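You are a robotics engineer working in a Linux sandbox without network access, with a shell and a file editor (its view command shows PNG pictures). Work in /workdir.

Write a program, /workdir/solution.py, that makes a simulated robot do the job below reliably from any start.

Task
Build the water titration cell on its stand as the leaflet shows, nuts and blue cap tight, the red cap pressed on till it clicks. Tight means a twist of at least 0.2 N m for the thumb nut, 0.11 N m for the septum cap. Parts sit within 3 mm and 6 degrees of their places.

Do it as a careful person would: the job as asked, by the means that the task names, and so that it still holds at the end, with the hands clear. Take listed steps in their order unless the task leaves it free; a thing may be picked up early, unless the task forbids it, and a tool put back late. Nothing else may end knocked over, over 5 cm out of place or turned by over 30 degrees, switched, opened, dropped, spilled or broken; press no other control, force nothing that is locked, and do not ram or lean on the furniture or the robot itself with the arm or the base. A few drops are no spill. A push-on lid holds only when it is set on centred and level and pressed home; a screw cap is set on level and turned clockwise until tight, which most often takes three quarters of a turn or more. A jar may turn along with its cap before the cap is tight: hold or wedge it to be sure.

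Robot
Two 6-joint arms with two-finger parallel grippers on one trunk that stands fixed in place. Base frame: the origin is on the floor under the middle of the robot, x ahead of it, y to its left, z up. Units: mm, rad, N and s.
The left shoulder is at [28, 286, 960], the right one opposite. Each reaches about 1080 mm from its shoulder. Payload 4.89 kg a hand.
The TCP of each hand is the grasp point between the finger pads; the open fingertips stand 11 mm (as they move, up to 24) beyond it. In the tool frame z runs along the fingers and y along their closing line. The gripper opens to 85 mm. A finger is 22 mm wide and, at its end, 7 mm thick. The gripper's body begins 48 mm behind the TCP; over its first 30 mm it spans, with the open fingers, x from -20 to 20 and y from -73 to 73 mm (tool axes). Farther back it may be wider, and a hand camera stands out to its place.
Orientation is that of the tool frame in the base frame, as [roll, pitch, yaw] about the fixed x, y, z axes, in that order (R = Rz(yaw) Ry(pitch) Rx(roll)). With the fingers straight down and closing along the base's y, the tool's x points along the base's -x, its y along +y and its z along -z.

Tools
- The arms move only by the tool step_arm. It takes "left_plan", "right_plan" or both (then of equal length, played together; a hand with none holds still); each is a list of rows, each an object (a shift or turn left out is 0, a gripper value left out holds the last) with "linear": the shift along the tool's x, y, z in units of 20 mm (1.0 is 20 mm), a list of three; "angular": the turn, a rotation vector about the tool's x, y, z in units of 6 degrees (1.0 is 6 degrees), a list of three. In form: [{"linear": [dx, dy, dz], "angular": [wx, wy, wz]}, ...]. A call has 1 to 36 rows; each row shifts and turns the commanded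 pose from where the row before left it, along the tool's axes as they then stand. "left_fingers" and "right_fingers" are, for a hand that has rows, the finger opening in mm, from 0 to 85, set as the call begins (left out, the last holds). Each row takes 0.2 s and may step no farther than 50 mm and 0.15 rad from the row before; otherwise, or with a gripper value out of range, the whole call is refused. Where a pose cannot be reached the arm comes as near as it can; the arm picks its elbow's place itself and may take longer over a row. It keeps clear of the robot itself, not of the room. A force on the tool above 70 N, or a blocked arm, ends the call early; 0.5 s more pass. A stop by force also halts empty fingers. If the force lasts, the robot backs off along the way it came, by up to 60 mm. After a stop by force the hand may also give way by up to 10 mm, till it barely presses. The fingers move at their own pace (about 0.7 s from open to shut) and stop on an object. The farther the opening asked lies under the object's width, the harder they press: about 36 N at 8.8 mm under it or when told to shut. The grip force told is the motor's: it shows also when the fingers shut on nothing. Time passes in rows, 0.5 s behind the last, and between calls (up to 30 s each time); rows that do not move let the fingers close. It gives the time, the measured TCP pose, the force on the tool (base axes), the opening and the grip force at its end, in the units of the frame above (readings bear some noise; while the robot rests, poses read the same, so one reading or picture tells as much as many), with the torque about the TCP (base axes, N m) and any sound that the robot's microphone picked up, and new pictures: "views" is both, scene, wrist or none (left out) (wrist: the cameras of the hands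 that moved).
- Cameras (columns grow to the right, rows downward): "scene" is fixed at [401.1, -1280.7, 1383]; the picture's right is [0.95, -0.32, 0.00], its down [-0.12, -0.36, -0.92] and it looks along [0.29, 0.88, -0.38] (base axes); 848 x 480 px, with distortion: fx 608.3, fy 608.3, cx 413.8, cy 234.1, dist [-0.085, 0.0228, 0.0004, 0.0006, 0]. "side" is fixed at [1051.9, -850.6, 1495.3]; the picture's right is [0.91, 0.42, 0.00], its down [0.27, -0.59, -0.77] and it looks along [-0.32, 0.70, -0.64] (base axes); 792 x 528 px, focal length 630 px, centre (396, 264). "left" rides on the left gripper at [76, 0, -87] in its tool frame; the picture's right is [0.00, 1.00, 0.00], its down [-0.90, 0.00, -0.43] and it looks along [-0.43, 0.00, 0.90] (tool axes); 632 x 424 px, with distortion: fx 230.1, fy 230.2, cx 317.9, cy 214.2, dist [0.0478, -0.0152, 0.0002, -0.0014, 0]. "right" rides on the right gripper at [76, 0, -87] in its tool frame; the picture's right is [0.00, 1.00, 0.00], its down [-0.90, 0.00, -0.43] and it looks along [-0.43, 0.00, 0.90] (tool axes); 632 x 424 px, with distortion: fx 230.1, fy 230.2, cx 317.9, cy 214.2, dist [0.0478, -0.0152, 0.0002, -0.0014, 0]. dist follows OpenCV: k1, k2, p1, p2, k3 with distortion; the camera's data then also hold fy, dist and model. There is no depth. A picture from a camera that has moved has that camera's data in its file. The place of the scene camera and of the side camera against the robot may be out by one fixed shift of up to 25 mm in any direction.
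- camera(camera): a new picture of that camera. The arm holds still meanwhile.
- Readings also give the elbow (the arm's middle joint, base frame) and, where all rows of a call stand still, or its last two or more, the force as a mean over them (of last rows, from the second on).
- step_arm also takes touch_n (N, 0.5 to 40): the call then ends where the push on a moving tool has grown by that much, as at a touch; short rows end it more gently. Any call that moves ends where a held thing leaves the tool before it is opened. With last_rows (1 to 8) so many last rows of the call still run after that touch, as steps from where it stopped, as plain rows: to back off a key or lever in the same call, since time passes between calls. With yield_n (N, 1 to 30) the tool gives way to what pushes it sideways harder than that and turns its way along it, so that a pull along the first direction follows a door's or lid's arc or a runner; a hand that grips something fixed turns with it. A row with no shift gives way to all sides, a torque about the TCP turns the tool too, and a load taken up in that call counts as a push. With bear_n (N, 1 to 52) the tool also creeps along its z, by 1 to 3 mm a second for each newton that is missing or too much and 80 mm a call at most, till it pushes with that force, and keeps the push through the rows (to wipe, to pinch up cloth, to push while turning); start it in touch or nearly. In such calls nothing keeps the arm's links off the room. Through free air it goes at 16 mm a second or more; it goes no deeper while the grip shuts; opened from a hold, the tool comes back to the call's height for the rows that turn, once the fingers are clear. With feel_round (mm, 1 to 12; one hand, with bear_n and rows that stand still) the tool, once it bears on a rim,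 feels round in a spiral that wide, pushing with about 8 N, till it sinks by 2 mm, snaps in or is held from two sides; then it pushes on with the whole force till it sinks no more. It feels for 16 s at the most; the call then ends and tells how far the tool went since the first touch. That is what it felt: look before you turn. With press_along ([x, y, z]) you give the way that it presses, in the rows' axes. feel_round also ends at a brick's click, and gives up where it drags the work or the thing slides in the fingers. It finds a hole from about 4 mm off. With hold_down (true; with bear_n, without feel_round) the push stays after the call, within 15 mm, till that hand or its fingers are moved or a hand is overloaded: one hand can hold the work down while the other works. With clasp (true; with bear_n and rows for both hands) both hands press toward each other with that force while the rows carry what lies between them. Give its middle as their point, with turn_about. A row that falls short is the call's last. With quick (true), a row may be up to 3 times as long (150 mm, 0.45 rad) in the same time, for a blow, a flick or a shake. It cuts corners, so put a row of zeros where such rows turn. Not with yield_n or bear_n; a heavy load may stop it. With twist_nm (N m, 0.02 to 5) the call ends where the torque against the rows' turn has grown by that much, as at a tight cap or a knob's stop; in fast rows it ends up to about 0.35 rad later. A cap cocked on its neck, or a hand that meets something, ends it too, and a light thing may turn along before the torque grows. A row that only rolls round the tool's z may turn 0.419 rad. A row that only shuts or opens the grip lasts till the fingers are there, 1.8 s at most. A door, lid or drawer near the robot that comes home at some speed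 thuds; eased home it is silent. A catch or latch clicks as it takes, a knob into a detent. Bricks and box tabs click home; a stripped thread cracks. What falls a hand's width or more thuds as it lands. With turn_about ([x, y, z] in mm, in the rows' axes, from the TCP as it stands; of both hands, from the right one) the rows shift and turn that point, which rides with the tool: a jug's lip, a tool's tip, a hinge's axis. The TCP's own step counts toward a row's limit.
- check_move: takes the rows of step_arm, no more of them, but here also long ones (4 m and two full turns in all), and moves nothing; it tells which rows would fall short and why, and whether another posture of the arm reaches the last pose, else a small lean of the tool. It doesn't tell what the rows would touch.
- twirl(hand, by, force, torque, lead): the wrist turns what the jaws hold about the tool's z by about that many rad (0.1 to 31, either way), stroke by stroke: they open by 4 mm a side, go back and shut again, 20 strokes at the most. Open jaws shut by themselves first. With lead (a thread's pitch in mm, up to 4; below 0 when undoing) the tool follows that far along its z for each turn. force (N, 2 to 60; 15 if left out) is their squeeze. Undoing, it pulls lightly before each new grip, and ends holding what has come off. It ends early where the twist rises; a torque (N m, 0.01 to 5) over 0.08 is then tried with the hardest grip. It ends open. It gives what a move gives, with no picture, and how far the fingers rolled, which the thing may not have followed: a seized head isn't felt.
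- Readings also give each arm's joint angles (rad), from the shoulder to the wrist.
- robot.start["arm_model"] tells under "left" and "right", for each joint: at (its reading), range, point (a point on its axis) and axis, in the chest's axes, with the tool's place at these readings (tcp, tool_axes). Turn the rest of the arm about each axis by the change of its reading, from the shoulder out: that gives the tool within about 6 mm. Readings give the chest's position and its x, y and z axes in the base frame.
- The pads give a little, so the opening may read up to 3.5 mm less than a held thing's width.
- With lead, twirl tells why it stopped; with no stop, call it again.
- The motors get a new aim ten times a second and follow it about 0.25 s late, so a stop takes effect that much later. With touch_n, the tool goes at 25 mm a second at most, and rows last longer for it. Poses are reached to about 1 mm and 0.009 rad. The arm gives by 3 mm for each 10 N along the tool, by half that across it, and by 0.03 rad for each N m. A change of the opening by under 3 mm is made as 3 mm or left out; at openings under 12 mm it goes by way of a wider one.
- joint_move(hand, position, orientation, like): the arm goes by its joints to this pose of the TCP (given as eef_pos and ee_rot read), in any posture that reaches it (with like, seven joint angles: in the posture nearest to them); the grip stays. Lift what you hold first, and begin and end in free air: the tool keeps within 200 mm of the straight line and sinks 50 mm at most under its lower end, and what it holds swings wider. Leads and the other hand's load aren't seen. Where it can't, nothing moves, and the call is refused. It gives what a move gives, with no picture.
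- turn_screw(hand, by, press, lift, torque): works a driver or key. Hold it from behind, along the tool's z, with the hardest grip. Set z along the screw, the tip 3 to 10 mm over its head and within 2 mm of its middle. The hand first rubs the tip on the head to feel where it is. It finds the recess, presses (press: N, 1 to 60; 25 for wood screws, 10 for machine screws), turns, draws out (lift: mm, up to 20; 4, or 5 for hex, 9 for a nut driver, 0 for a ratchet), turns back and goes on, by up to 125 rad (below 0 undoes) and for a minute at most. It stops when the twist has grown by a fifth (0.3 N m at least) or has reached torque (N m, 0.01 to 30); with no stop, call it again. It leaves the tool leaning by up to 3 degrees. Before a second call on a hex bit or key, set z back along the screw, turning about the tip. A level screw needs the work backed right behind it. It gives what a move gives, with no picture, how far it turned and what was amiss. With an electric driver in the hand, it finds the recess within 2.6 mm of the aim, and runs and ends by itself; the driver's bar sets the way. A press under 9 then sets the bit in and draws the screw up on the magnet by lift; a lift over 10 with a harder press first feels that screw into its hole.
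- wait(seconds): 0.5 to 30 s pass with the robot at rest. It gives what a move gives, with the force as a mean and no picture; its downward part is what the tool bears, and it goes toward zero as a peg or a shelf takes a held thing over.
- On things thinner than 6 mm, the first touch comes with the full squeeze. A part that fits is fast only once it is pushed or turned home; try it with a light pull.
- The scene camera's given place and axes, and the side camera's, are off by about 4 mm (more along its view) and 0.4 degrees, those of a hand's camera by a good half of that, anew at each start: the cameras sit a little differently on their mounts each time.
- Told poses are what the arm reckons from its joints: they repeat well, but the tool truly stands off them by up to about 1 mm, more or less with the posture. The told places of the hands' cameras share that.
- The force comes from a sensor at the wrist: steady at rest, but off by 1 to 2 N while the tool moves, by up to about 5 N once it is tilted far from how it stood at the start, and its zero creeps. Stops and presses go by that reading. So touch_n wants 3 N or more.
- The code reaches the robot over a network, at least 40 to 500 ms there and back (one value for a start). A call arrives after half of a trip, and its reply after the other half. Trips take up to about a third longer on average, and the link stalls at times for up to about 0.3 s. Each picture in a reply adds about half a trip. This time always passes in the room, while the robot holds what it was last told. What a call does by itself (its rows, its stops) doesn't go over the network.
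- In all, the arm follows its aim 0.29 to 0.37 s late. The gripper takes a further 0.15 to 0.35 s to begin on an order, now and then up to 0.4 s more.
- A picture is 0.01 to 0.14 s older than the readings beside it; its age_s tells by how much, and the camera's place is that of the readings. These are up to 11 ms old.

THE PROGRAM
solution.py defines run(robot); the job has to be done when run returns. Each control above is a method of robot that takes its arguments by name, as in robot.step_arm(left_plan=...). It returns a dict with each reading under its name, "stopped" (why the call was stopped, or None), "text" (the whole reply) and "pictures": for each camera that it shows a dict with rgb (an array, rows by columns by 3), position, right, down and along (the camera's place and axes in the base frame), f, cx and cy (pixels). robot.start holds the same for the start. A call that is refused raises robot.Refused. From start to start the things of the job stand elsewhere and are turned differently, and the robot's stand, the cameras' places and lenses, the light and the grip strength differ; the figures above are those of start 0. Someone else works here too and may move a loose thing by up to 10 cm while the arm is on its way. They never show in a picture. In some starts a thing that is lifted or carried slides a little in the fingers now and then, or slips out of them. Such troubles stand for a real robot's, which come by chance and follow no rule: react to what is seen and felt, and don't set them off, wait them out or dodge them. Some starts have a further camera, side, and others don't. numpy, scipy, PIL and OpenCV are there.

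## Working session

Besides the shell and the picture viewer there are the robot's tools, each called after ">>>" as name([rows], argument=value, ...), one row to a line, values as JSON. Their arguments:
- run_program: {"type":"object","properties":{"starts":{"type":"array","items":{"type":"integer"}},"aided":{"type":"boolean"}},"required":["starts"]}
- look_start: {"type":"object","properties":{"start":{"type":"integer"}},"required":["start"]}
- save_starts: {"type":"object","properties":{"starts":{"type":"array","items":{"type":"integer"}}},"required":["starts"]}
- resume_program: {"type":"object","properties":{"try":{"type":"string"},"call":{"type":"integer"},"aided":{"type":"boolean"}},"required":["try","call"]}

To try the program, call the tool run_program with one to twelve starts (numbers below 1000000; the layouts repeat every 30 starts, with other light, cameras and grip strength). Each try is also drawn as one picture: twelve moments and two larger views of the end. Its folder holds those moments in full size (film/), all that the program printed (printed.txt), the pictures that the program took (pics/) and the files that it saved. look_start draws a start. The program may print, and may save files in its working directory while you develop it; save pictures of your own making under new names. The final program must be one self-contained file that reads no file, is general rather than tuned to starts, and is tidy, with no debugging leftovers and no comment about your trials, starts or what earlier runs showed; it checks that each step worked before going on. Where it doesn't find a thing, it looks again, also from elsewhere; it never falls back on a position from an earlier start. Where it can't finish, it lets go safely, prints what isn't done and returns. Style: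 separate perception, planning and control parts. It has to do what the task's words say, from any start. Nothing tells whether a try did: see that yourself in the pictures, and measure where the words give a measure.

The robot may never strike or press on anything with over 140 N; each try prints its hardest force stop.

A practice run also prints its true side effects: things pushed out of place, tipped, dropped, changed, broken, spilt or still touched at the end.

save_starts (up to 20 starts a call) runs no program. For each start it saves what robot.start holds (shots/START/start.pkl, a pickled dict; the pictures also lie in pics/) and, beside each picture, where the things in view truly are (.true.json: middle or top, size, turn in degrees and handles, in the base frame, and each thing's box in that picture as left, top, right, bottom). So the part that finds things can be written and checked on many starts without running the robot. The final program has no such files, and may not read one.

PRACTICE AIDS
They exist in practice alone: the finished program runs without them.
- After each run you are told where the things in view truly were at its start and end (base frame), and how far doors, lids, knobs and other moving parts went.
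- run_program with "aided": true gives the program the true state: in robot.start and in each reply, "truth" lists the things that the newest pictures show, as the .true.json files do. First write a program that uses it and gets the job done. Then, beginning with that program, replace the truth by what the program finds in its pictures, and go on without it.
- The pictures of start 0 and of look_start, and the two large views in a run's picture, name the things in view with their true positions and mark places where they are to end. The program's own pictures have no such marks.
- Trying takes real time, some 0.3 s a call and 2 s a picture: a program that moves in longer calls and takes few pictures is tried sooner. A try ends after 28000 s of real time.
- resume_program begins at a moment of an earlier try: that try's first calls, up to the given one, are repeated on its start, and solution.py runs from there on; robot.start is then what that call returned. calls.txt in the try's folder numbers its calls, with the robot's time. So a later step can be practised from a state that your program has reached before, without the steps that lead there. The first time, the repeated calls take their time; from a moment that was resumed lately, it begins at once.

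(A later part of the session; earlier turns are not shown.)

>>> run_program(starts=[692,693,694,695,696,697,698,699,700,701,702,703])

```text
start 692: the program ran to its end; ended at 1977 s after 952 calls; force stops 0; side effects: none; picture: runs/057_start692/film.png
truly, at the start (base frame, mm): titration cell middle [907.0, 165.0, 780.0], turned -128.0 degrees; cell stirrer middle [612.0, 85.0, 745.0], turned -175.0 degrees; seal ring middle [898.0, 346.0, 744.0], turned -1.0 degrees; cell cover middle [700.0, 281.0, 752.0], turned 119.0 degrees; septum middle [866.0, -381.0, 771.0], turned -74.0 degrees; electrode bush middle [618.0, -7.0, 752.0], turned 53.0 degrees; bored stopper middle [702.0, 11.0, 751.0], turned 163.0 degrees; indicator electrode middle [905.0, -346.0, 794.0], turned -74.0 degrees; drain tube middle [917.0, -391.0, 788.0], turned -74.0 degrees; generator electrode middle [710.0, -242.0, 783.0], turned 137.0 degrees; drying tube middle [733.0, -337.0, 775.0], turned 98.0 degrees; thumb nut middle [683.0, -56.0, 747.0], turned -10.0 degrees; thumb nut middle [703.0, -135.0, 747.0], turned 140.0 degrees; septum cap middle [625.0, -139.0, 750.0], turned -55.0 degrees; drying tube cap middle [660.0, -205.0, 746.0], turned 167.0 degrees
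truly, at the end (base frame, mm): titration cell middle [820.0, -31.0, 806.0], turned -143.0 degrees; cell stirrer middle [820.0, -30.0, 775.0], turned 92.0 degrees; seal ring middle [819.0, -31.0, 846.0], turned -32.0 degrees; cell cover middle [820.0, -31.0, 862.0], turned -90.0 degrees; septum middle [800.0, -10.0, 875.0], turned -65.0 degrees; electrode bush middle [841.0, -51.0, 872.0], turned 36.0 degrees; bored stopper middle [800.0, -51.0, 873.0], turned -151.0 degrees; indicator electrode middle [841.0, -51.0, 867.0], turned -60.0 degrees; drain tube middle [799.0, -51.0, 858.0], turned 4.0 degrees; generator electrode middle [840.0, -10.0, 857.0], turned 108.0 degrees; drying tube middle [840.0, -10.0, 917.0], turned 113.0 degrees; thumb nut middle [850.0, 42.0, 868.0], turned 32.0 degrees; thumb nut middle [850.0, -102.0, 868.0], turned 172.0 degrees; septum cap middle [799.0, -10.0, 876.0], turned -5.0 degrees; drying tube cap middle [840.0, -10.0, 951.0], turned 167.0 degrees
Trying again, as the bush is turned another way than it seemed.
Trying again, as the left arm did not get through: stopped in row 5 (left hand): the held thing left the tool; the commanded pose is now the measured one.
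The cell is built.

start 693: the program ran to its end; ended at 2070 s after 965 calls; force stops 0; side effects: none; picture: runs/057_start693/film.png
truly, at the start (base frame, mm): titration cell middle [953.0, 161.0, 780.0], turned 144.0 degrees; cell stirrer middle [782.0, 190.0, 745.0], turned -163.0 degrees; seal ring middle [852.0, 386.0, 744.0], turned 130.0 degrees; cell cover middle [659.0, 304.0, 752.0], turned 61.0 degrees; septum middle [800.0, -221.0, 771.0], turned -101.0 degrees; electrode bush middle [730.0, -287.0, 752.0], turned -145.0 degrees; bored stopper middle [798.0, -306.0, 751.0], turned -14.0 degrees; indicator electrode middle [852.0, -207.0, 794.0], turned -101.0 degrees; drain tube middle [842.0, -253.0, 788.0], turned -101.0 degrees; generator electrode middle [713.0, 11.0, 783.0], turned 63.0 degrees; drying tube middle [731.0, -55.0, 775.0], turned -17.0 degrees; thumb nut middle [918.0, -336.0, 747.0], turned -92.0 degrees; thumb nut middle [628.0, -297.0, 747.0], turned -131.0 degrees; septum cap middle [694.0, -143.0, 750.0], turned -70.0 degrees; drying tube cap middle [971.0, -64.0, 746.0], turned 130.0 degrees; electrode holder middle [832.0, -180.0, 755.0], turned -101.0 degrees
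truly, at the end (base frame, mm): titration cell middle [820.0, 70.0, 806.0], turned -172.0 degrees; cell stirrer middle [820.0, 71.0, 775.0], turned -89.0 degrees; seal ring middle [820.0, 69.0, 846.0], turned 114.0 degrees; cell cover middle [820.0, 69.0, 862.0], turned -90.0 degrees; septum middle [799.0, 90.0, 875.0], turned -75.0 degrees; electrode bush middle [841.0, 49.0, 872.0], turned -120.0 degrees; bored stopper middle [800.0, 49.0, 873.0], turned 30.0 degrees; indicator electrode middle [841.0, 48.0, 867.0], turned -85.0 degrees; drain tube middle [800.0, 49.0, 858.0], turned -41.0 degrees; generator electrode middle [841.0, 90.0, 857.0], turned 33.0 degrees; drying tube middle [841.0, 90.0, 917.0], turned -2.0 degrees; thumb nut middle [850.0, -2.0, 868.0], turned -42.0 degrees; thumb nut middle [850.0, 142.0, 868.0], turned -47.0 degrees; septum cap middle [800.0, 90.0, 876.0], turned -13.0 degrees; drying tube cap middle [841.0, 90.0, 951.0], turned 144.0 degrees
Trying again, as the left arm did not get through: stopped in row 13 (left hand): the held thing left the tool; the commanded pose is now the measured one.
Trying again, as the left arm did not get through: stopped in row 4 (left hand): the held thing left the tool; the commanded pose is now the measured one.
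The cell is built.

start 694: the program ran to its end; ended at 2055 s after 834 calls; force stops 0; side effects: none; picture: runs/057_start694/film.png
truly, at the start (base frame, mm): titration cell middle [827.0, 87.0, 780.0], turned 67.0 degrees; cell stirrer middle [586.0, -216.0, 745.0], turned 78.0 degrees; seal ring middle [821.0, 283.0, 744.0], turned 160.0 degrees; cell cover middle [564.0, 232.0, 752.0], turned -39.0 degrees; septum middle [694.0, -334.0, 771.0], turned -98.0 degrees; electrode bush middle [614.0, 0.0, 752.0], turned -34.0 degrees; bored stopper middle [623.0, -104.0, 751.0], turned 75.0 degrees; indicator electrode middle [744.0, -318.0, 794.0], turned -98.0 degrees; drain tube middle [737.0, -364.0, 788.0], turned -98.0 degrees; generator electrode middle [697.0, -448.0, 783.0], turned -125.0 degrees; drying tube middle [495.0, -278.0, 775.0], turned 54.0 degrees; thumb nut middle [904.0, -226.0, 747.0], turned 63.0 degrees; thumb nut middle [592.0, -429.0, 747.0], turned -75.0 degrees; septum cap middle [596.0, -280.0, 750.0], turned 24.0 degrees; drying tube cap middle [521.0, -72.0, 746.0], turned -106.0 degrees; electrode holder middle [724.0, -292.0, 755.0], turned -98.0 degrees
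truly, at the end (base frame, mm): titration cell middle [719.0, -30.0, 806.0], turned 40.0 degrees; cell stirrer middle [719.0, -31.0, 775.0], turned 92.0 degrees; seal ring middle [719.0, -31.0, 846.0], turned 129.0 degrees; cell cover middle [719.0, -30.0, 862.0], turned -90.0 degrees; septum middle [699.0, -10.0, 875.0], turned -69.0 degrees; electrode bush middle [740.0, -51.0, 872.0], turned -49.0 degrees; bored stopper middle [699.0, -50.0, 873.0], turned 150.0 degrees; indicator electrode middle [740.0, -51.0, 867.0], turned -75.0 degrees; drain tube middle [699.0, -50.0, 858.0], turned -49.0 degrees; generator electrode middle [740.0, -10.0, 857.0], turned -65.0 degrees; drying tube middle [739.0, -10.0, 917.0], turned 70.0 degrees; thumb nut middle [750.0, 42.0, 868.0], turned 123.0 degrees; thumb nut middle [750.0, -102.0, 868.0], turned -20.0 degrees; septum cap middle [699.0, -10.0, 876.0], turned 104.0 degrees; drying tube cap middle [739.0, -10.0, 951.0], turned -121.0 degrees
The cell is built.

start 695: the program ran to its end; ended at 2321 s after 1039 calls; force stops 0; side effects: none; picture: runs/057_start695/film.png
truly, at the start (base frame, mm): titration cell middle [929.0, 79.0, 780.0], turned 132.0 degrees; cell stirrer middle [741.0, -157.0, 745.0], turned -50.0 degrees; seal ring middle [905.0, 262.0, 744.0], turned 78.0 degrees; cell cover middle [669.0, 313.0, 752.0], turned -129.0 degrees; septum middle [817.0, -339.0, 771.0], turned -83.0 degrees; electrode bush middle [587.0, -66.0, 752.0], turned -138.0 degrees; bored stopper middle [646.0, -244.0, 751.0], turned -178.0 degrees; indicator electrode middle [862.0, -310.0, 794.0], turned -83.0 degrees; drain tube middle [866.0, -356.0, 788.0], turned -83.0 degrees; generator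 electrode middle [869.0, -445.0, 783.0], turned -80.0 degrees; drying tube middle [638.0, -386.0, 775.0], turned -134.0 degrees; thumb nut middle [929.0, -201.0, 747.0], turned -106.0 degrees; thumb nut middle [1043.0, -274.0, 747.0], turned 83.0 degrees; septum cap middle [667.0, -21.0, 750.0], turned -143.0 degrees; drying tube cap middle [690.0, -242.0, 746.0], turned 146.0 degrees
truly, at the end (base frame, mm): titration cell middle [820.0, -30.0, 806.0], turned 119.0 degrees; cell stirrer middle [819.0, -29.0, 775.0], turned -88.0 degrees; seal ring middle [821.0, -31.0, 846.0], turned 46.0 degrees; cell cover middle [820.0, -30.0, 862.0], turned -90.0 degrees; septum middle [799.0, -10.0, 875.0], turned -67.0 degrees; electrode bush middle [841.0, -50.0, 872.0], turned -139.0 degrees; bored stopper middle [800.0, -50.0, 873.0], turned -103.0 degrees; indicator electrode middle [841.0, -50.0, 867.0], turned -66.0 degrees; drain tube middle [800.0, -50.0, 858.0], turned -17.0 degrees; generator electrode middle [841.0, -10.0, 857.0], turned -95.0 degrees; drying tube middle [841.0, -10.0, 917.0], turned -104.0 degrees; thumb nut middle [850.0, -102.0, 868.0], turned -62.0 degrees; thumb nut middle [850.0, 42.0, 868.0], turned 127.0 degrees; septum cap middle [800.0, -10.0, 876.0], turned -106.0 degrees; drying tube cap middle [841.0, -10.0, 951.0], turned 161.0 degrees
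The cell is built.

start 696: the program ran to its end; ended at 2133 s after 952 calls; force stops 0; side effects: none; picture: runs/057_start696/film.png
truly, at the start (base frame, mm): titration cell middle [905.0, 217.0, 780.0], turned -88.0 degrees; cell stirrer middle [884.0, 121.0, 745.0], turned 85.0 degrees; seal ring middle [974.0, 444.0, 744.0], turned 173.0 degrees; cell cover middle [654.0, 335.0, 752.0], turned 130.0 degrees; septum middle [707.0, -249.0, 771.0], turned -103.0 degrees; electrode bush middle [844.0, -47.0, 752.0], turned -150.0 degrees; bored stopper middle [582.0, -225.0, 751.0], turned -131.0 degrees; indicator electrode middle [759.0, -237.0, 794.0], turned -103.0 degrees; drain tube middle [747.0, -282.0, 788.0], turned -103.0 degrees; generator electrode middle [578.0, -74.0, 783.0], turned 51.0 degrees; drying tube middle [919.0, -173.0, 775.0], turned 134.0 degrees; thumb nut middle [583.0, -5.0, 747.0], turned 166.0 degrees; thumb nut middle [654.0, 119.0, 747.0], turned -133.0 degrees; septum cap middle [564.0, 188.0, 750.0], turned -25.0 degrees; drying tube cap middle [574.0, -166.0, 746.0], turned -56.0 degrees; electrode holder middle [741.0, -209.0, 755.0], turned -103.0 degrees
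truly, at the end (base frame, mm): titration cell middle [771.0, 70.0, 806.0], turned -91.0 degrees; cell stirrer middle [771.0, 70.0, 775.0], turned 86.0 degrees; seal ring middle [770.0, 71.0, 846.0], turned 156.0 degrees; cell cover middle [769.0, 71.0, 862.0], turned -90.0 degrees; septum middle [749.0, 91.0, 875.0], turned -74.0 degrees; electrode bush middle [790.0, 50.0, 872.0], turned 150.0 degrees; bored stopper middle [749.0, 50.0, 873.0], turned 65.0 degrees; indicator electrode middle [791.0, 50.0, 867.0], turned -74.0 degrees; drain tube middle [749.0, 49.0, 858.0], turned -43.0 degrees; generator electrode middle [790.0, 91.0, 857.0], turned 34.0 degrees; drying tube middle [789.0, 91.0, 917.0], turned 164.0 degrees; thumb nut middle [800.0, 142.0, 868.0], turned -131.0 degrees; thumb nut middle [800.0, -2.0, 868.0], turned -90.0 degrees; septum cap middle [749.0, 91.0, 876.0], turned 10.0 degrees; drying tube cap middle [789.0, 91.0, 951.0], turned -26.0 degrees
Trying again, as the drain is not where it was.
The cell is built.

start 697: the program ran to its end; ended at 1956 s after 923 calls; force stops 0; side effects: none; picture: runs/057_start697/film.png
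truly, at the start (base frame, mm): titration cell middle [864.0, 142.0, 780.0], turned 16.0 degrees; cell stirrer middle [645.0, -53.0, 745.0], turned 55.0 degrees; seal ring middle [778.0, 323.0, 744.0], turned -45.0 degrees; cell cover middle [648.0, 90.0, 752.0], turned 92.0 degrees; septum middle [830.0, -354.0, 771.0], turned -112.0 degrees; electrode bush middle [805.0, 53.0, 751.0], turned 171.0 degrees; bored stopper middle [736.0, -421.0, 751.0], turned 17.0 degrees; indicator electrode middle [884.0, -351.0, 794.0], turned -112.0 degrees; drain tube middle [865.0, -393.0, 788.0], turned -112.0 degrees; generator electrode middle [935.0, -15.0, 783.0], turned -101.0 degrees; drying tube middle [848.0, -459.0, 775.0], turned -59.0 degrees; thumb nut middle [794.0, -529.0, 747.0], turned 169.0 degrees; thumb nut middle [634.0, -171.0, 747.0], turned -105.0 degrees; septum cap middle [943.0, -78.0, 750.0], turned -153.0 degrees; drying tube cap middle [794.0, -478.0, 746.0], turned -152.0 degrees; electrode holder middle [870.0, -320.0, 755.0], turned -112.0 degrees
truly, at the end (base frame, mm): titration cell middle [820.0, -80.0, 806.0], turned -30.0 degrees; cell stirrer middle [821.0, -79.0, 775.0], turned 89.0 degrees; seal ring middle [820.0, -80.0, 846.0], turned -45.0 degrees; cell cover middle [820.0, -80.0, 862.0], turned -90.0 degrees; septum middle [799.0, -59.0, 875.0], turned -91.0 degrees; electrode bush middle [841.0, -100.0, 872.0], turned -150.0 degrees; bored stopper middle [800.0, -100.0, 873.0], turned 108.0 degrees; indicator electrode middle [841.0, -100.0, 867.0], turned -97.0 degrees; drain tube middle [799.0, -100.0, 858.0], turned -41.0 degrees; generator electrode middle [840.0, -60.0, 857.0], turned -43.0 degrees; drying tube middle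 [840.0, -60.0, 917.0], turned -29.0 degrees; thumb nut middle [850.0, -8.0, 868.0], turned -110.0 degrees; thumb nut middle [850.0, -152.0, 868.0], turned -60.0 degrees; septum cap middle [799.0, -59.0, 876.0], turned 51.0 degrees; drying tube cap middle [840.0, -60.0, 951.0], turned -123.0 degrees
The cell is built.

start 698: the program ran to its end; ended at 2127 s after 924 calls; force stops 0; side effects: none; picture: runs/057_start698/film.png
truly, at the start (base frame, mm): titration cell middle [912.0, 288.0, 780.0], turned 113.0 degrees; cell stirrer middle [624.0, 29.0, 745.0], turned -134.0 degrees; seal ring middle [970.0, 479.0, 744.0], turned 110.0 degrees; cell cover middle [742.0, 320.0, 752.0], turned 70.0 degrees; septum middle [816.0, -241.0, 771.0], turned -90.0 degrees; electrode bush middle [938.0, 29.0, 752.0], turned -175.0 degrees; bored stopper middle [880.0, -74.0, 751.0], turned -24.0 degrees; indicator electrode middle [864.0, -218.0, 794.0], turned -90.0 degrees; drain tube middle [863.0, -264.0, 788.0], turned -90.0 degrees; generator electrode middle [635.0, -355.0, 783.0], turned 33.0 degrees; drying tube middle [858.0, -323.0, 775.0], turned 55.0 degrees; thumb nut middle [951.0, 89.0, 747.0], turned -172.0 degrees; thumb nut middle [673.0, 37.0, 747.0], turned -136.0 degrees; septum cap middle [661.0, -140.0, 750.0], turned -164.0 degrees; drying tube cap middle [645.0, -15.0, 746.0], turned -175.0 degrees; electrode holder middle [840.0, -195.0, 755.0], turned -90.0 degrees
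truly, at the end (base frame, mm): titration cell middle [821.0, 70.0, 806.0], turned 98.0 degrees; cell stirrer middle [819.0, 70.0, 775.0], turned 90.0 degrees; seal ring middle [820.0, 71.0, 846.0], turned 96.0 degrees; cell cover middle [820.0, 70.0, 862.0], turned -90.0 degrees; septum middle [800.0, 90.0, 875.0], turned -60.0 degrees; electrode bush middle [841.0, 49.0, 872.0], turned -160.0 degrees; bored stopper middle [800.0, 50.0, 873.0], turned -27.0 degrees; indicator electrode middle [842.0, 49.0, 867.0], turned -65.0 degrees; drain tube middle [800.0, 50.0, 858.0], turned -31.0 degrees; generator electrode middle [841.0, 90.0, 857.0], turned 18.0 degrees; drying tube middle [841.0, 91.0, 917.0], turned 85.0 degrees; thumb nut middle [850.0, 142.0, 868.0], turned 52.0 degrees; thumb nut middle [850.0, -2.0, 868.0], turned -102.0 degrees; septum cap middle [800.0, 90.0, 876.0], turned -102.0 degrees; drying tube cap middle [841.0, 91.0, 951.0], turned -160.0 degrees
The cell is built.

start 699: the program ran to its end; ended at 2156 s after 944 calls; force stops 0; side effects: none; picture: runs/057_start699/film.png
truly, at the start (base frame, mm): titration cell middle [839.0, 168.0, 780.0], turned 51.0 degrees; cell stirrer middle [564.0, -107.0, 745.0], turned 110.0 degrees; seal ring middle [883.0, 403.0, 744.0], turned -168.0 degrees; cell cover middle [656.0, 356.0, 752.0], turned 112.0 degrees; septum middle [742.0, -336.0, 771.0], turned -90.0 degrees; electrode bush middle [753.0, 121.0, 752.0], turned 176.0 degrees; bored stopper middle [562.0, -291.0, 751.0], turned -135.0 degrees; indicator electrode middle [789.0, -313.0, 794.0], turned -90.0 degrees; drain tube middle [788.0, -359.0, 788.0], turned -90.0 degrees; generator electrode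 middle [644.0, -32.0, 783.0], turned -139.0 degrees; drying tube middle [629.0, -85.0, 775.0], turned -129.0 degrees; thumb nut middle [909.0, -79.0, 747.0], turned -27.0 degrees; thumb nut middle [656.0, -262.0, 747.0], turned -41.0 degrees; septum cap middle [564.0, -174.0, 750.0], turned -120.0 degrees; drying tube cap middle [657.0, -438.0, 746.0], turned -84.0 degrees; electrode holder middle [765.0, -290.0, 755.0], turned -90.0 degrees
truly, at the end (base frame, mm): titration cell middle [770.0, -29.0, 806.0], turned 36.0 degrees; cell stirrer middle [769.0, -31.0, 775.0], turned 90.0 degrees; seal ring middle [770.0, -29.0, 846.0], turned 162.0 degrees; cell cover middle [770.0, -29.0, 862.0], turned -90.0 degrees; septum middle [750.0, -9.0, 875.0], turned -75.0 degrees; electrode bush middle [791.0, -50.0, 872.0], turned -60.0 degrees; bored stopper middle [750.0, -50.0, 873.0], turned -60.0 degrees; indicator electrode middle [791.0, -50.0, 867.0], turned -75.0 degrees; drain tube middle [751.0, -50.0, 858.0], turned 4.0 degrees; generator electrode middle [791.0, -9.0, 857.0], turned -123.0 degrees; drying tube middle [791.0, -9.0, 917.0], turned -129.0 degrees; thumb nut middle [800.0, 42.0, 868.0], turned -3.0 degrees; thumb nut middle [800.0, -102.0, 868.0], turned -15.0 degrees; septum cap middle [750.0, -9.0, 876.0], turned -71.0 degrees; drying tube cap middle [791.0, -9.0, 951.0], turned -54.0 degrees
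Trying again, as the nut is not where it was.
The cell is built.

start 700: the program ran to its end; ended at 1995 s after 1025 calls; force stops 0; side effects: none; picture: runs/057_start700/film.png
truly, at the start (base frame, mm): titration cell middle [792.0, 223.0, 780.0], turned -87.0 degrees; cell stirrer middle [560.0, -155.0, 745.0], turned 44.0 degrees; seal ring middle [818.0, 359.0, 744.0], turned 8.0 degrees; cell cover middle [622.0, 171.0, 752.0], turned -117.0 degrees; septum middle [840.0, -371.0, 771.0], turned -81.0 degrees; electrode bush middle [631.0, -139.0, 752.0], turned 172.0 degrees; bored stopper middle [656.0, -233.0, 751.0], turned 114.0 degrees; indicator electrode middle [884.0, -340.0, 794.0], turned -81.0 degrees; drain tube middle [890.0, -386.0, 788.0], turned -81.0 degrees; generator electrode middle [717.0, -204.0, 783.0], turned 124.0 degrees; drying tube middle [635.0, -369.0, 775.0], turned -147.0 degrees; thumb nut middle [849.0, -175.0, 747.0], turned 117.0 degrees; thumb nut middle [616.0, -88.0, 747.0], turned -17.0 degrees; septum cap middle [552.0, -10.0, 750.0], turned -34.0 degrees; drying tube cap middle [575.0, -297.0, 746.0], turned 87.0 degrees; electrode holder middle [856.0, -321.0, 755.0], turned -81.0 degrees
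truly, at the end (base frame, mm): titration cell middle [770.0, -31.0, 806.0], turned -102.0 degrees; cell stirrer middle [769.0, -30.0, 775.0], turned -92.0 degrees; seal ring middle [769.0, -31.0, 846.0], turned -22.0 degrees; cell cover middle [770.0, -29.0, 862.0], turned -90.0 degrees; septum middle [749.0, -9.0, 875.0], turned -60.0 degrees; electrode bush middle [790.0, -50.0, 872.0], turned 173.0 degrees; bored stopper middle [749.0, -49.0, 873.0], turned -174.0 degrees; indicator electrode middle [790.0, -50.0, 867.0], turned -66.0 degrees; drain tube middle [749.0, -50.0, 858.0], turned -20.0 degrees; generator electrode middle [790.0, -9.0, 857.0], turned 168.0 degrees; drying tube middle [790.0, -9.0, 917.0], turned -118.0 degrees; thumb nut middle [800.0, 42.0, 868.0], turned 177.0 degrees; thumb nut middle [800.0, -102.0, 868.0], turned 8.0 degrees; septum cap middle [749.0, -9.0, 876.0], turned -3.0 degrees; drying tube cap middle [790.0, -9.0, 951.0], turned 101.0 degrees
The cell is built.

start 701: the program ran to its end; ended at 1606 s after 719 calls; force stops 0; side effects: none; picture: runs/057_start701/film.png
truly, at the start (base frame, mm): titration cell middle [830.0, 157.0, 780.0], turned -58.0 degrees; cell stirrer middle [548.0, 13.0, 745.0], turned -160.0 degrees; seal ring middle [714.0, 418.0, 744.0], turned 125.0 degrees; cell cover middle [634.0, 244.0, 752.0], turned -179.0 degrees; septum middle [719.0, -294.0, 771.0], turned -86.0 degrees; electrode bush middle [827.0, -305.0, 752.0], turned 43.0 degrees; bored stopper middle [567.0, -26.0, 751.0], turned -56.0 degrees; indicator electrode middle [765.0, -268.0, 794.0], turned -86.0 degrees; drain tube middle [767.0, -315.0, 788.0], turned -86.0 degrees; generator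 electrode middle [645.0, -209.0, 783.0], turned -10.0 degrees; drying tube middle [550.0, -266.0, 775.0], turned -68.0 degrees; thumb nut middle [609.0, -390.0, 747.0], turned 141.0 degrees; thumb nut middle [859.0, 4.0, 747.0], turned 41.0 degrees; septum cap middle [690.0, -116.0, 750.0], turned 67.0 degrees; drying tube cap middle [646.0, -304.0, 746.0], turned -23.0 degrees; electrode holder middle [740.0, -247.0, 755.0], turned -86.0 degrees
truly, at the end (base frame, mm): titration cell middle [720.0, 19.0, 806.0], turned -71.0 degrees; cell stirrer middle [719.0, 20.0, 775.0], turned 93.0 degrees; seal ring middle [719.0, 19.0, 846.0], turned 96.0 degrees; cell cover middle [720.0, 19.0, 862.0], turned -90.0 degrees; septum middle [699.0, 40.0, 875.0], turned -56.0 degrees; electrode bush middle [741.0, -1.0, 872.0], turned 59.0 degrees; bored stopper middle [699.0, -1.0, 873.0], turned -10.0 degrees; indicator electrode middle [741.0, -1.0, 867.0], turned -75.0 degrees; drain tube middle [699.0, -1.0, 858.0], turned -6.0 degrees; generator electrode middle [740.0, 40.0, 857.0], turned 34.0 degrees; drying tube middle [740.0, 40.0, 917.0], turned -39.0 degrees; thumb nut middle [750.0, -52.0, 868.0], turned -154.0 degrees; thumb nut middle [750.0, 92.0, 868.0], turned 42.0 degrees; septum cap middle [699.0, 40.0, 876.0], turned 53.0 degrees; drying tube cap middle [740.0, 40.0, 951.0], turned 7.0 degrees
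The cell is built.

start 702: the program ran to its end; ended at 2414 s after 1110 calls; force stops 0; side effects: none; picture: runs/057_start702/film.png
truly, at the start (base frame, mm): titration cell middle [681.0, 70.0, 780.0], turned -149.0 degrees; cell stirrer middle [823.0, 198.0, 745.0], turned -125.0 degrees; seal ring middle [788.0, 340.0, 744.0], turned 58.0 degrees; cell cover middle [568.0, 290.0, 752.0], turned -144.0 degrees; septum middle [792.0, -349.0, 771.0], turned -80.0 degrees; electrode bush middle [806.0, -101.0, 752.0], turned 129.0 degrees; bored stopper middle [552.0, -119.0, 751.0], turned 96.0 degrees; indicator electrode middle [835.0, -318.0, 794.0], turned -80.0 degrees; drain tube middle [842.0, -364.0, 788.0], turned -80.0 degrees; generator electrode middle [704.0, -400.0, 783.0], turned -119.0 degrees; drying tube middle [592.0, -301.0, 775.0], turned 1.0 degrees; thumb nut middle [552.0, -46.0, 747.0], turned -28.0 degrees; thumb nut middle [510.0, 72.0, 747.0], turned -102.0 degrees; septum cap middle [518.0, -216.0, 750.0], turned 119.0 degrees; drying tube cap middle [579.0, -387.0, 746.0], turned -144.0 degrees; electrode holder middle [808.0, -300.0, 755.0], turned -80.0 degrees
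truly, at the end (base frame, mm): titration cell middle [720.0, -79.0, 806.0], turned -166.0 degrees; cell stirrer middle [720.0, -79.0, 775.0], turned 91.0 degrees; seal ring middle [720.0, -80.0, 846.0], turned 25.0 degrees; cell cover middle [720.0, -80.0, 862.0], turned -90.0 degrees; septum middle [700.0, -60.0, 875.0], turned -60.0 degrees; electrode bush middle [741.0, -101.0, 872.0], turned -30.0 degrees; bored stopper middle [700.0, -101.0, 873.0], turned 154.0 degrees; indicator electrode middle [741.0, -101.0, 867.0], turned -60.0 degrees; drain tube middle [700.0, -101.0, 858.0], turned -18.0 degrees; generator electrode middle [741.0, -60.0, 857.0], turned -61.0 degrees; drying tube middle [741.0, -61.0, 917.0], turned 16.0 degrees; thumb nut middle [750.0, -8.0, 868.0], turned -180.0 degrees; thumb nut middle [750.0, -152.0, 868.0], turned -53.0 degrees; septum cap middle [700.0, -60.0, 876.0], turned 164.0 degrees; drying tube cap middle [741.0, -61.0, 951.0], turned -137.0 degrees
Trying again, as the right arm did not get through: stopped in row 7 (right hand): the held thing left the tool; the commanded pose is now the measured one.
Trying again, as the left arm did not get through: stopped in row 6 (left hand): the held thing left the tool; the commanded pose is now the measured one.
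Trying again, as the right arm did not get through: stopped in row 4 (right hand): the held thing left the tool; the commanded pose is now the measured one.
Trying again, as the right arm did not get through: stopped in row 4 (right hand): the held thing left the tool; the commanded pose is now the measured one.
The cell is built.

start 703: the program ran to its end; ended at 2158 s after 1031 calls; force stops 0; side effects: none; picture: runs/057_start703/film.png
truly, at the start (base frame, mm): titration cell middle [874.0, 294.0, 780.0], turned 152.0 degrees; cell stirrer middle [690.0, 44.0, 745.0], turned -59.0 degrees; seal ring middle [855.0, 499.0, 744.0], turned -90.0 degrees; cell cover middle [688.0, 264.0, 752.0], turned -67.0 degrees; septum middle [725.0, -247.0, 771.0], turned -96.0 degrees; electrode bush middle [625.0, 126.0, 752.0], turned 7.0 degrees; bored stopper middle [932.0, -301.0, 751.0], turned -13.0 degrees; indicator electrode middle [775.0, -230.0, 794.0], turned -96.0 degrees; drain tube middle [769.0, -276.0, 788.0], turned -96.0 degrees; generator electrode middle [940.0, -95.0, 783.0], turned -45.0 degrees; drying tube middle [867.0, -80.0, 751.0], turned 179.0 degrees; thumb nut middle [680.0, 121.0, 747.0], turned -30.0 degrees; thumb nut middle [1042.0, -194.0, 747.0], turned 65.0 degrees; septum cap middle [623.0, -100.0, 750.0], turned -71.0 degrees; drying tube cap middle [852.0, -237.0, 746.0], turned -25.0 degrees; electrode holder middle [753.0, -204.0, 755.0], turned -96.0 degrees
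truly, at the end (base frame, mm): titration cell middle [819.0, 71.0, 806.0], turned 138.0 degrees; cell stirrer middle [819.0, 70.0, 775.0], turned -90.0 degrees; seal ring middle [820.0, 70.0, 846.0], turned -120.0 degrees; cell cover middle [819.0, 70.0, 862.0], turned -90.0 degrees; septum middle [799.0, 90.0, 875.0], turned -74.0 degrees; electrode bush middle [840.0, 49.0, 872.0], turned 8.0 degrees; bored stopper middle [799.0, 50.0, 873.0], turned 60.0 degrees; indicator electrode middle [841.0, 49.0, 867.0], turned -81.0 degrees; drain tube middle [799.0, 50.0, 858.0], turned -39.0 degrees; generator electrode middle [840.0, 91.0, 857.0], turned -9.0 degrees; drying tube middle [840.0, 91.0, 917.0], turned -71.0 degrees; thumb nut middle [850.0, -2.0, 868.0], turned -29.0 degrees; thumb nut middle [850.0, 142.0, 868.0], turned 131.0 degrees; septum cap middle [799.0, 90.0, 876.0], turned -11.0 degrees; drying tube cap middle [840.0, 91.0, 951.0], turned 4.0 degrees
Trying again, as the bush is not where it was.
The cell is built.
```

View /workdir/runs/057_start702/film.png

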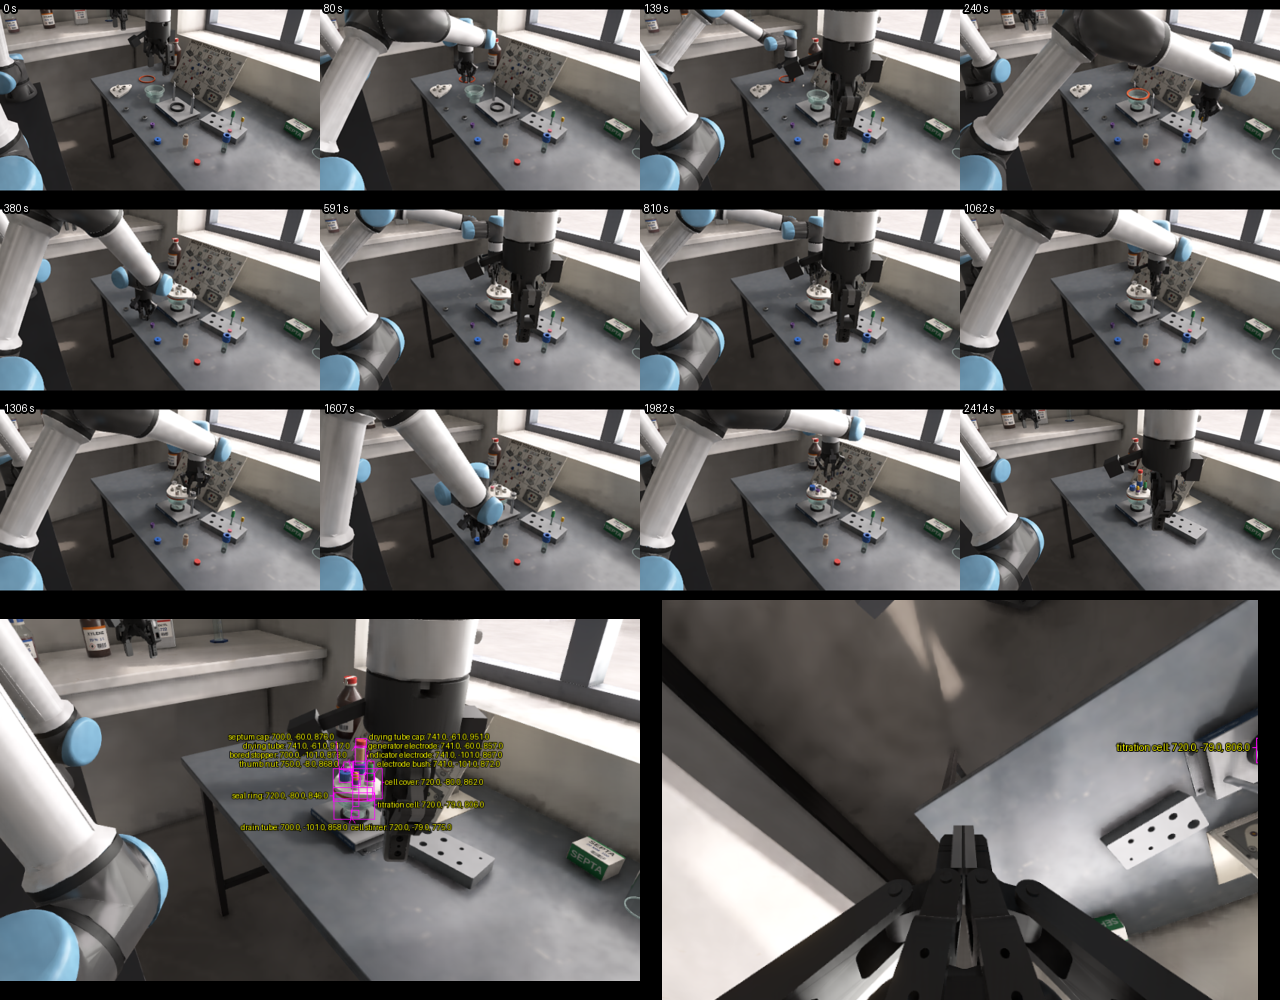

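```bash
cd /workdir; cmp solution.py runs/057_start703/solution.py && echo "same file as the one that ran"; sed -n 1,32p solution.py; grep -n -i "open(\|np.load\|pickle\|truth\|# dev\|\btrial\|start [0-9]" solution.py; grep -n "print(" solution.py; tail -n 14 solution.py; for d in runs/057_start*; do echo "$d slips: $(grep -c 'left the tool' $d/printed.txt) last: $(tail -1 $d/printed.txt)"; done
```

```text
same file as the one that ran
"""Builds the water titration cell on its stand, in the order of the leaflet.

The file has five parts: the shapes of the things, perception, planning, control, and the job itself.
Units are mm, rad, N and s; poses are 4 x 4 matrices in the base frame unless said otherwise.
"""
import collections
import contextlib
import copy
import functools
import itertools
import re

import cv2
import numpy as np
from scipy.ndimage import maximum_filter
from scipy.spatial import ConvexHull
from scipy.spatial.distance import cdist
from scipy.spatial.transform import Rotation

HANDS = ('left', 'right')
BENCH = 740.0
UP = np.array([0.0, 0.0, 1.0])
DEG = np.pi / 180


def turn(axis, angle):
    return Rotation.from_rotvec(np.asarray(axis, float) * angle).as_matrix()


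def rot_x(a):
    c, s = np.cos(a), np.sin(a)
    return np.array([[1, 0, 0], [0, c, -s], [0, s, c]])
2233:                print(f'Trying again, as {trouble}.')
2506:            print(f'Stopped: {trouble}.')
2509:    print('Not done: ' + ', '.join(missing) + '.' if missing else 'The cell is built.')
                with contextlib.suppress(Trouble):
                    self.persist(self.centre_stirrer)


def run(robot):
    job = Builder(robot)
    for action in (job.build, job.withdraw):
        try:
            action()
        except Trouble as trouble:
            print(f'Stopped: {trouble}.')
    missing = ['centring the stirrer'] * (not job.stirrer_centred)
    missing += [step.kind for step in STEPS[job.scene.fitted_count():]]
    print('Not done: ' + ', '.join(missing) + '.' if missing else 'The cell is built.')
runs/057_start692 slips: 1 last: The cell is built.
runs/057_start693 slips: 2 last: The cell is built.
runs/057_start694 slips: 0 last: The cell is built.
runs/057_start695 slips: 0 last: The cell is built.
runs/057_start696 slips: 0 last: The cell is built.
runs/057_start697 slips: 0 last: The cell is built.
runs/057_start698 slips: 0 last: The cell is built.
runs/057_start699 slips: 0 last: The cell is built.
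runs/057_start700 slips: 0 last: The cell is built.
runs/057_start701 slips: 0 last: The cell is built.
runs/057_start702 slips: 4 last: The cell is built.
runs/057_start703 slips: 0 last: The cell is built.
```

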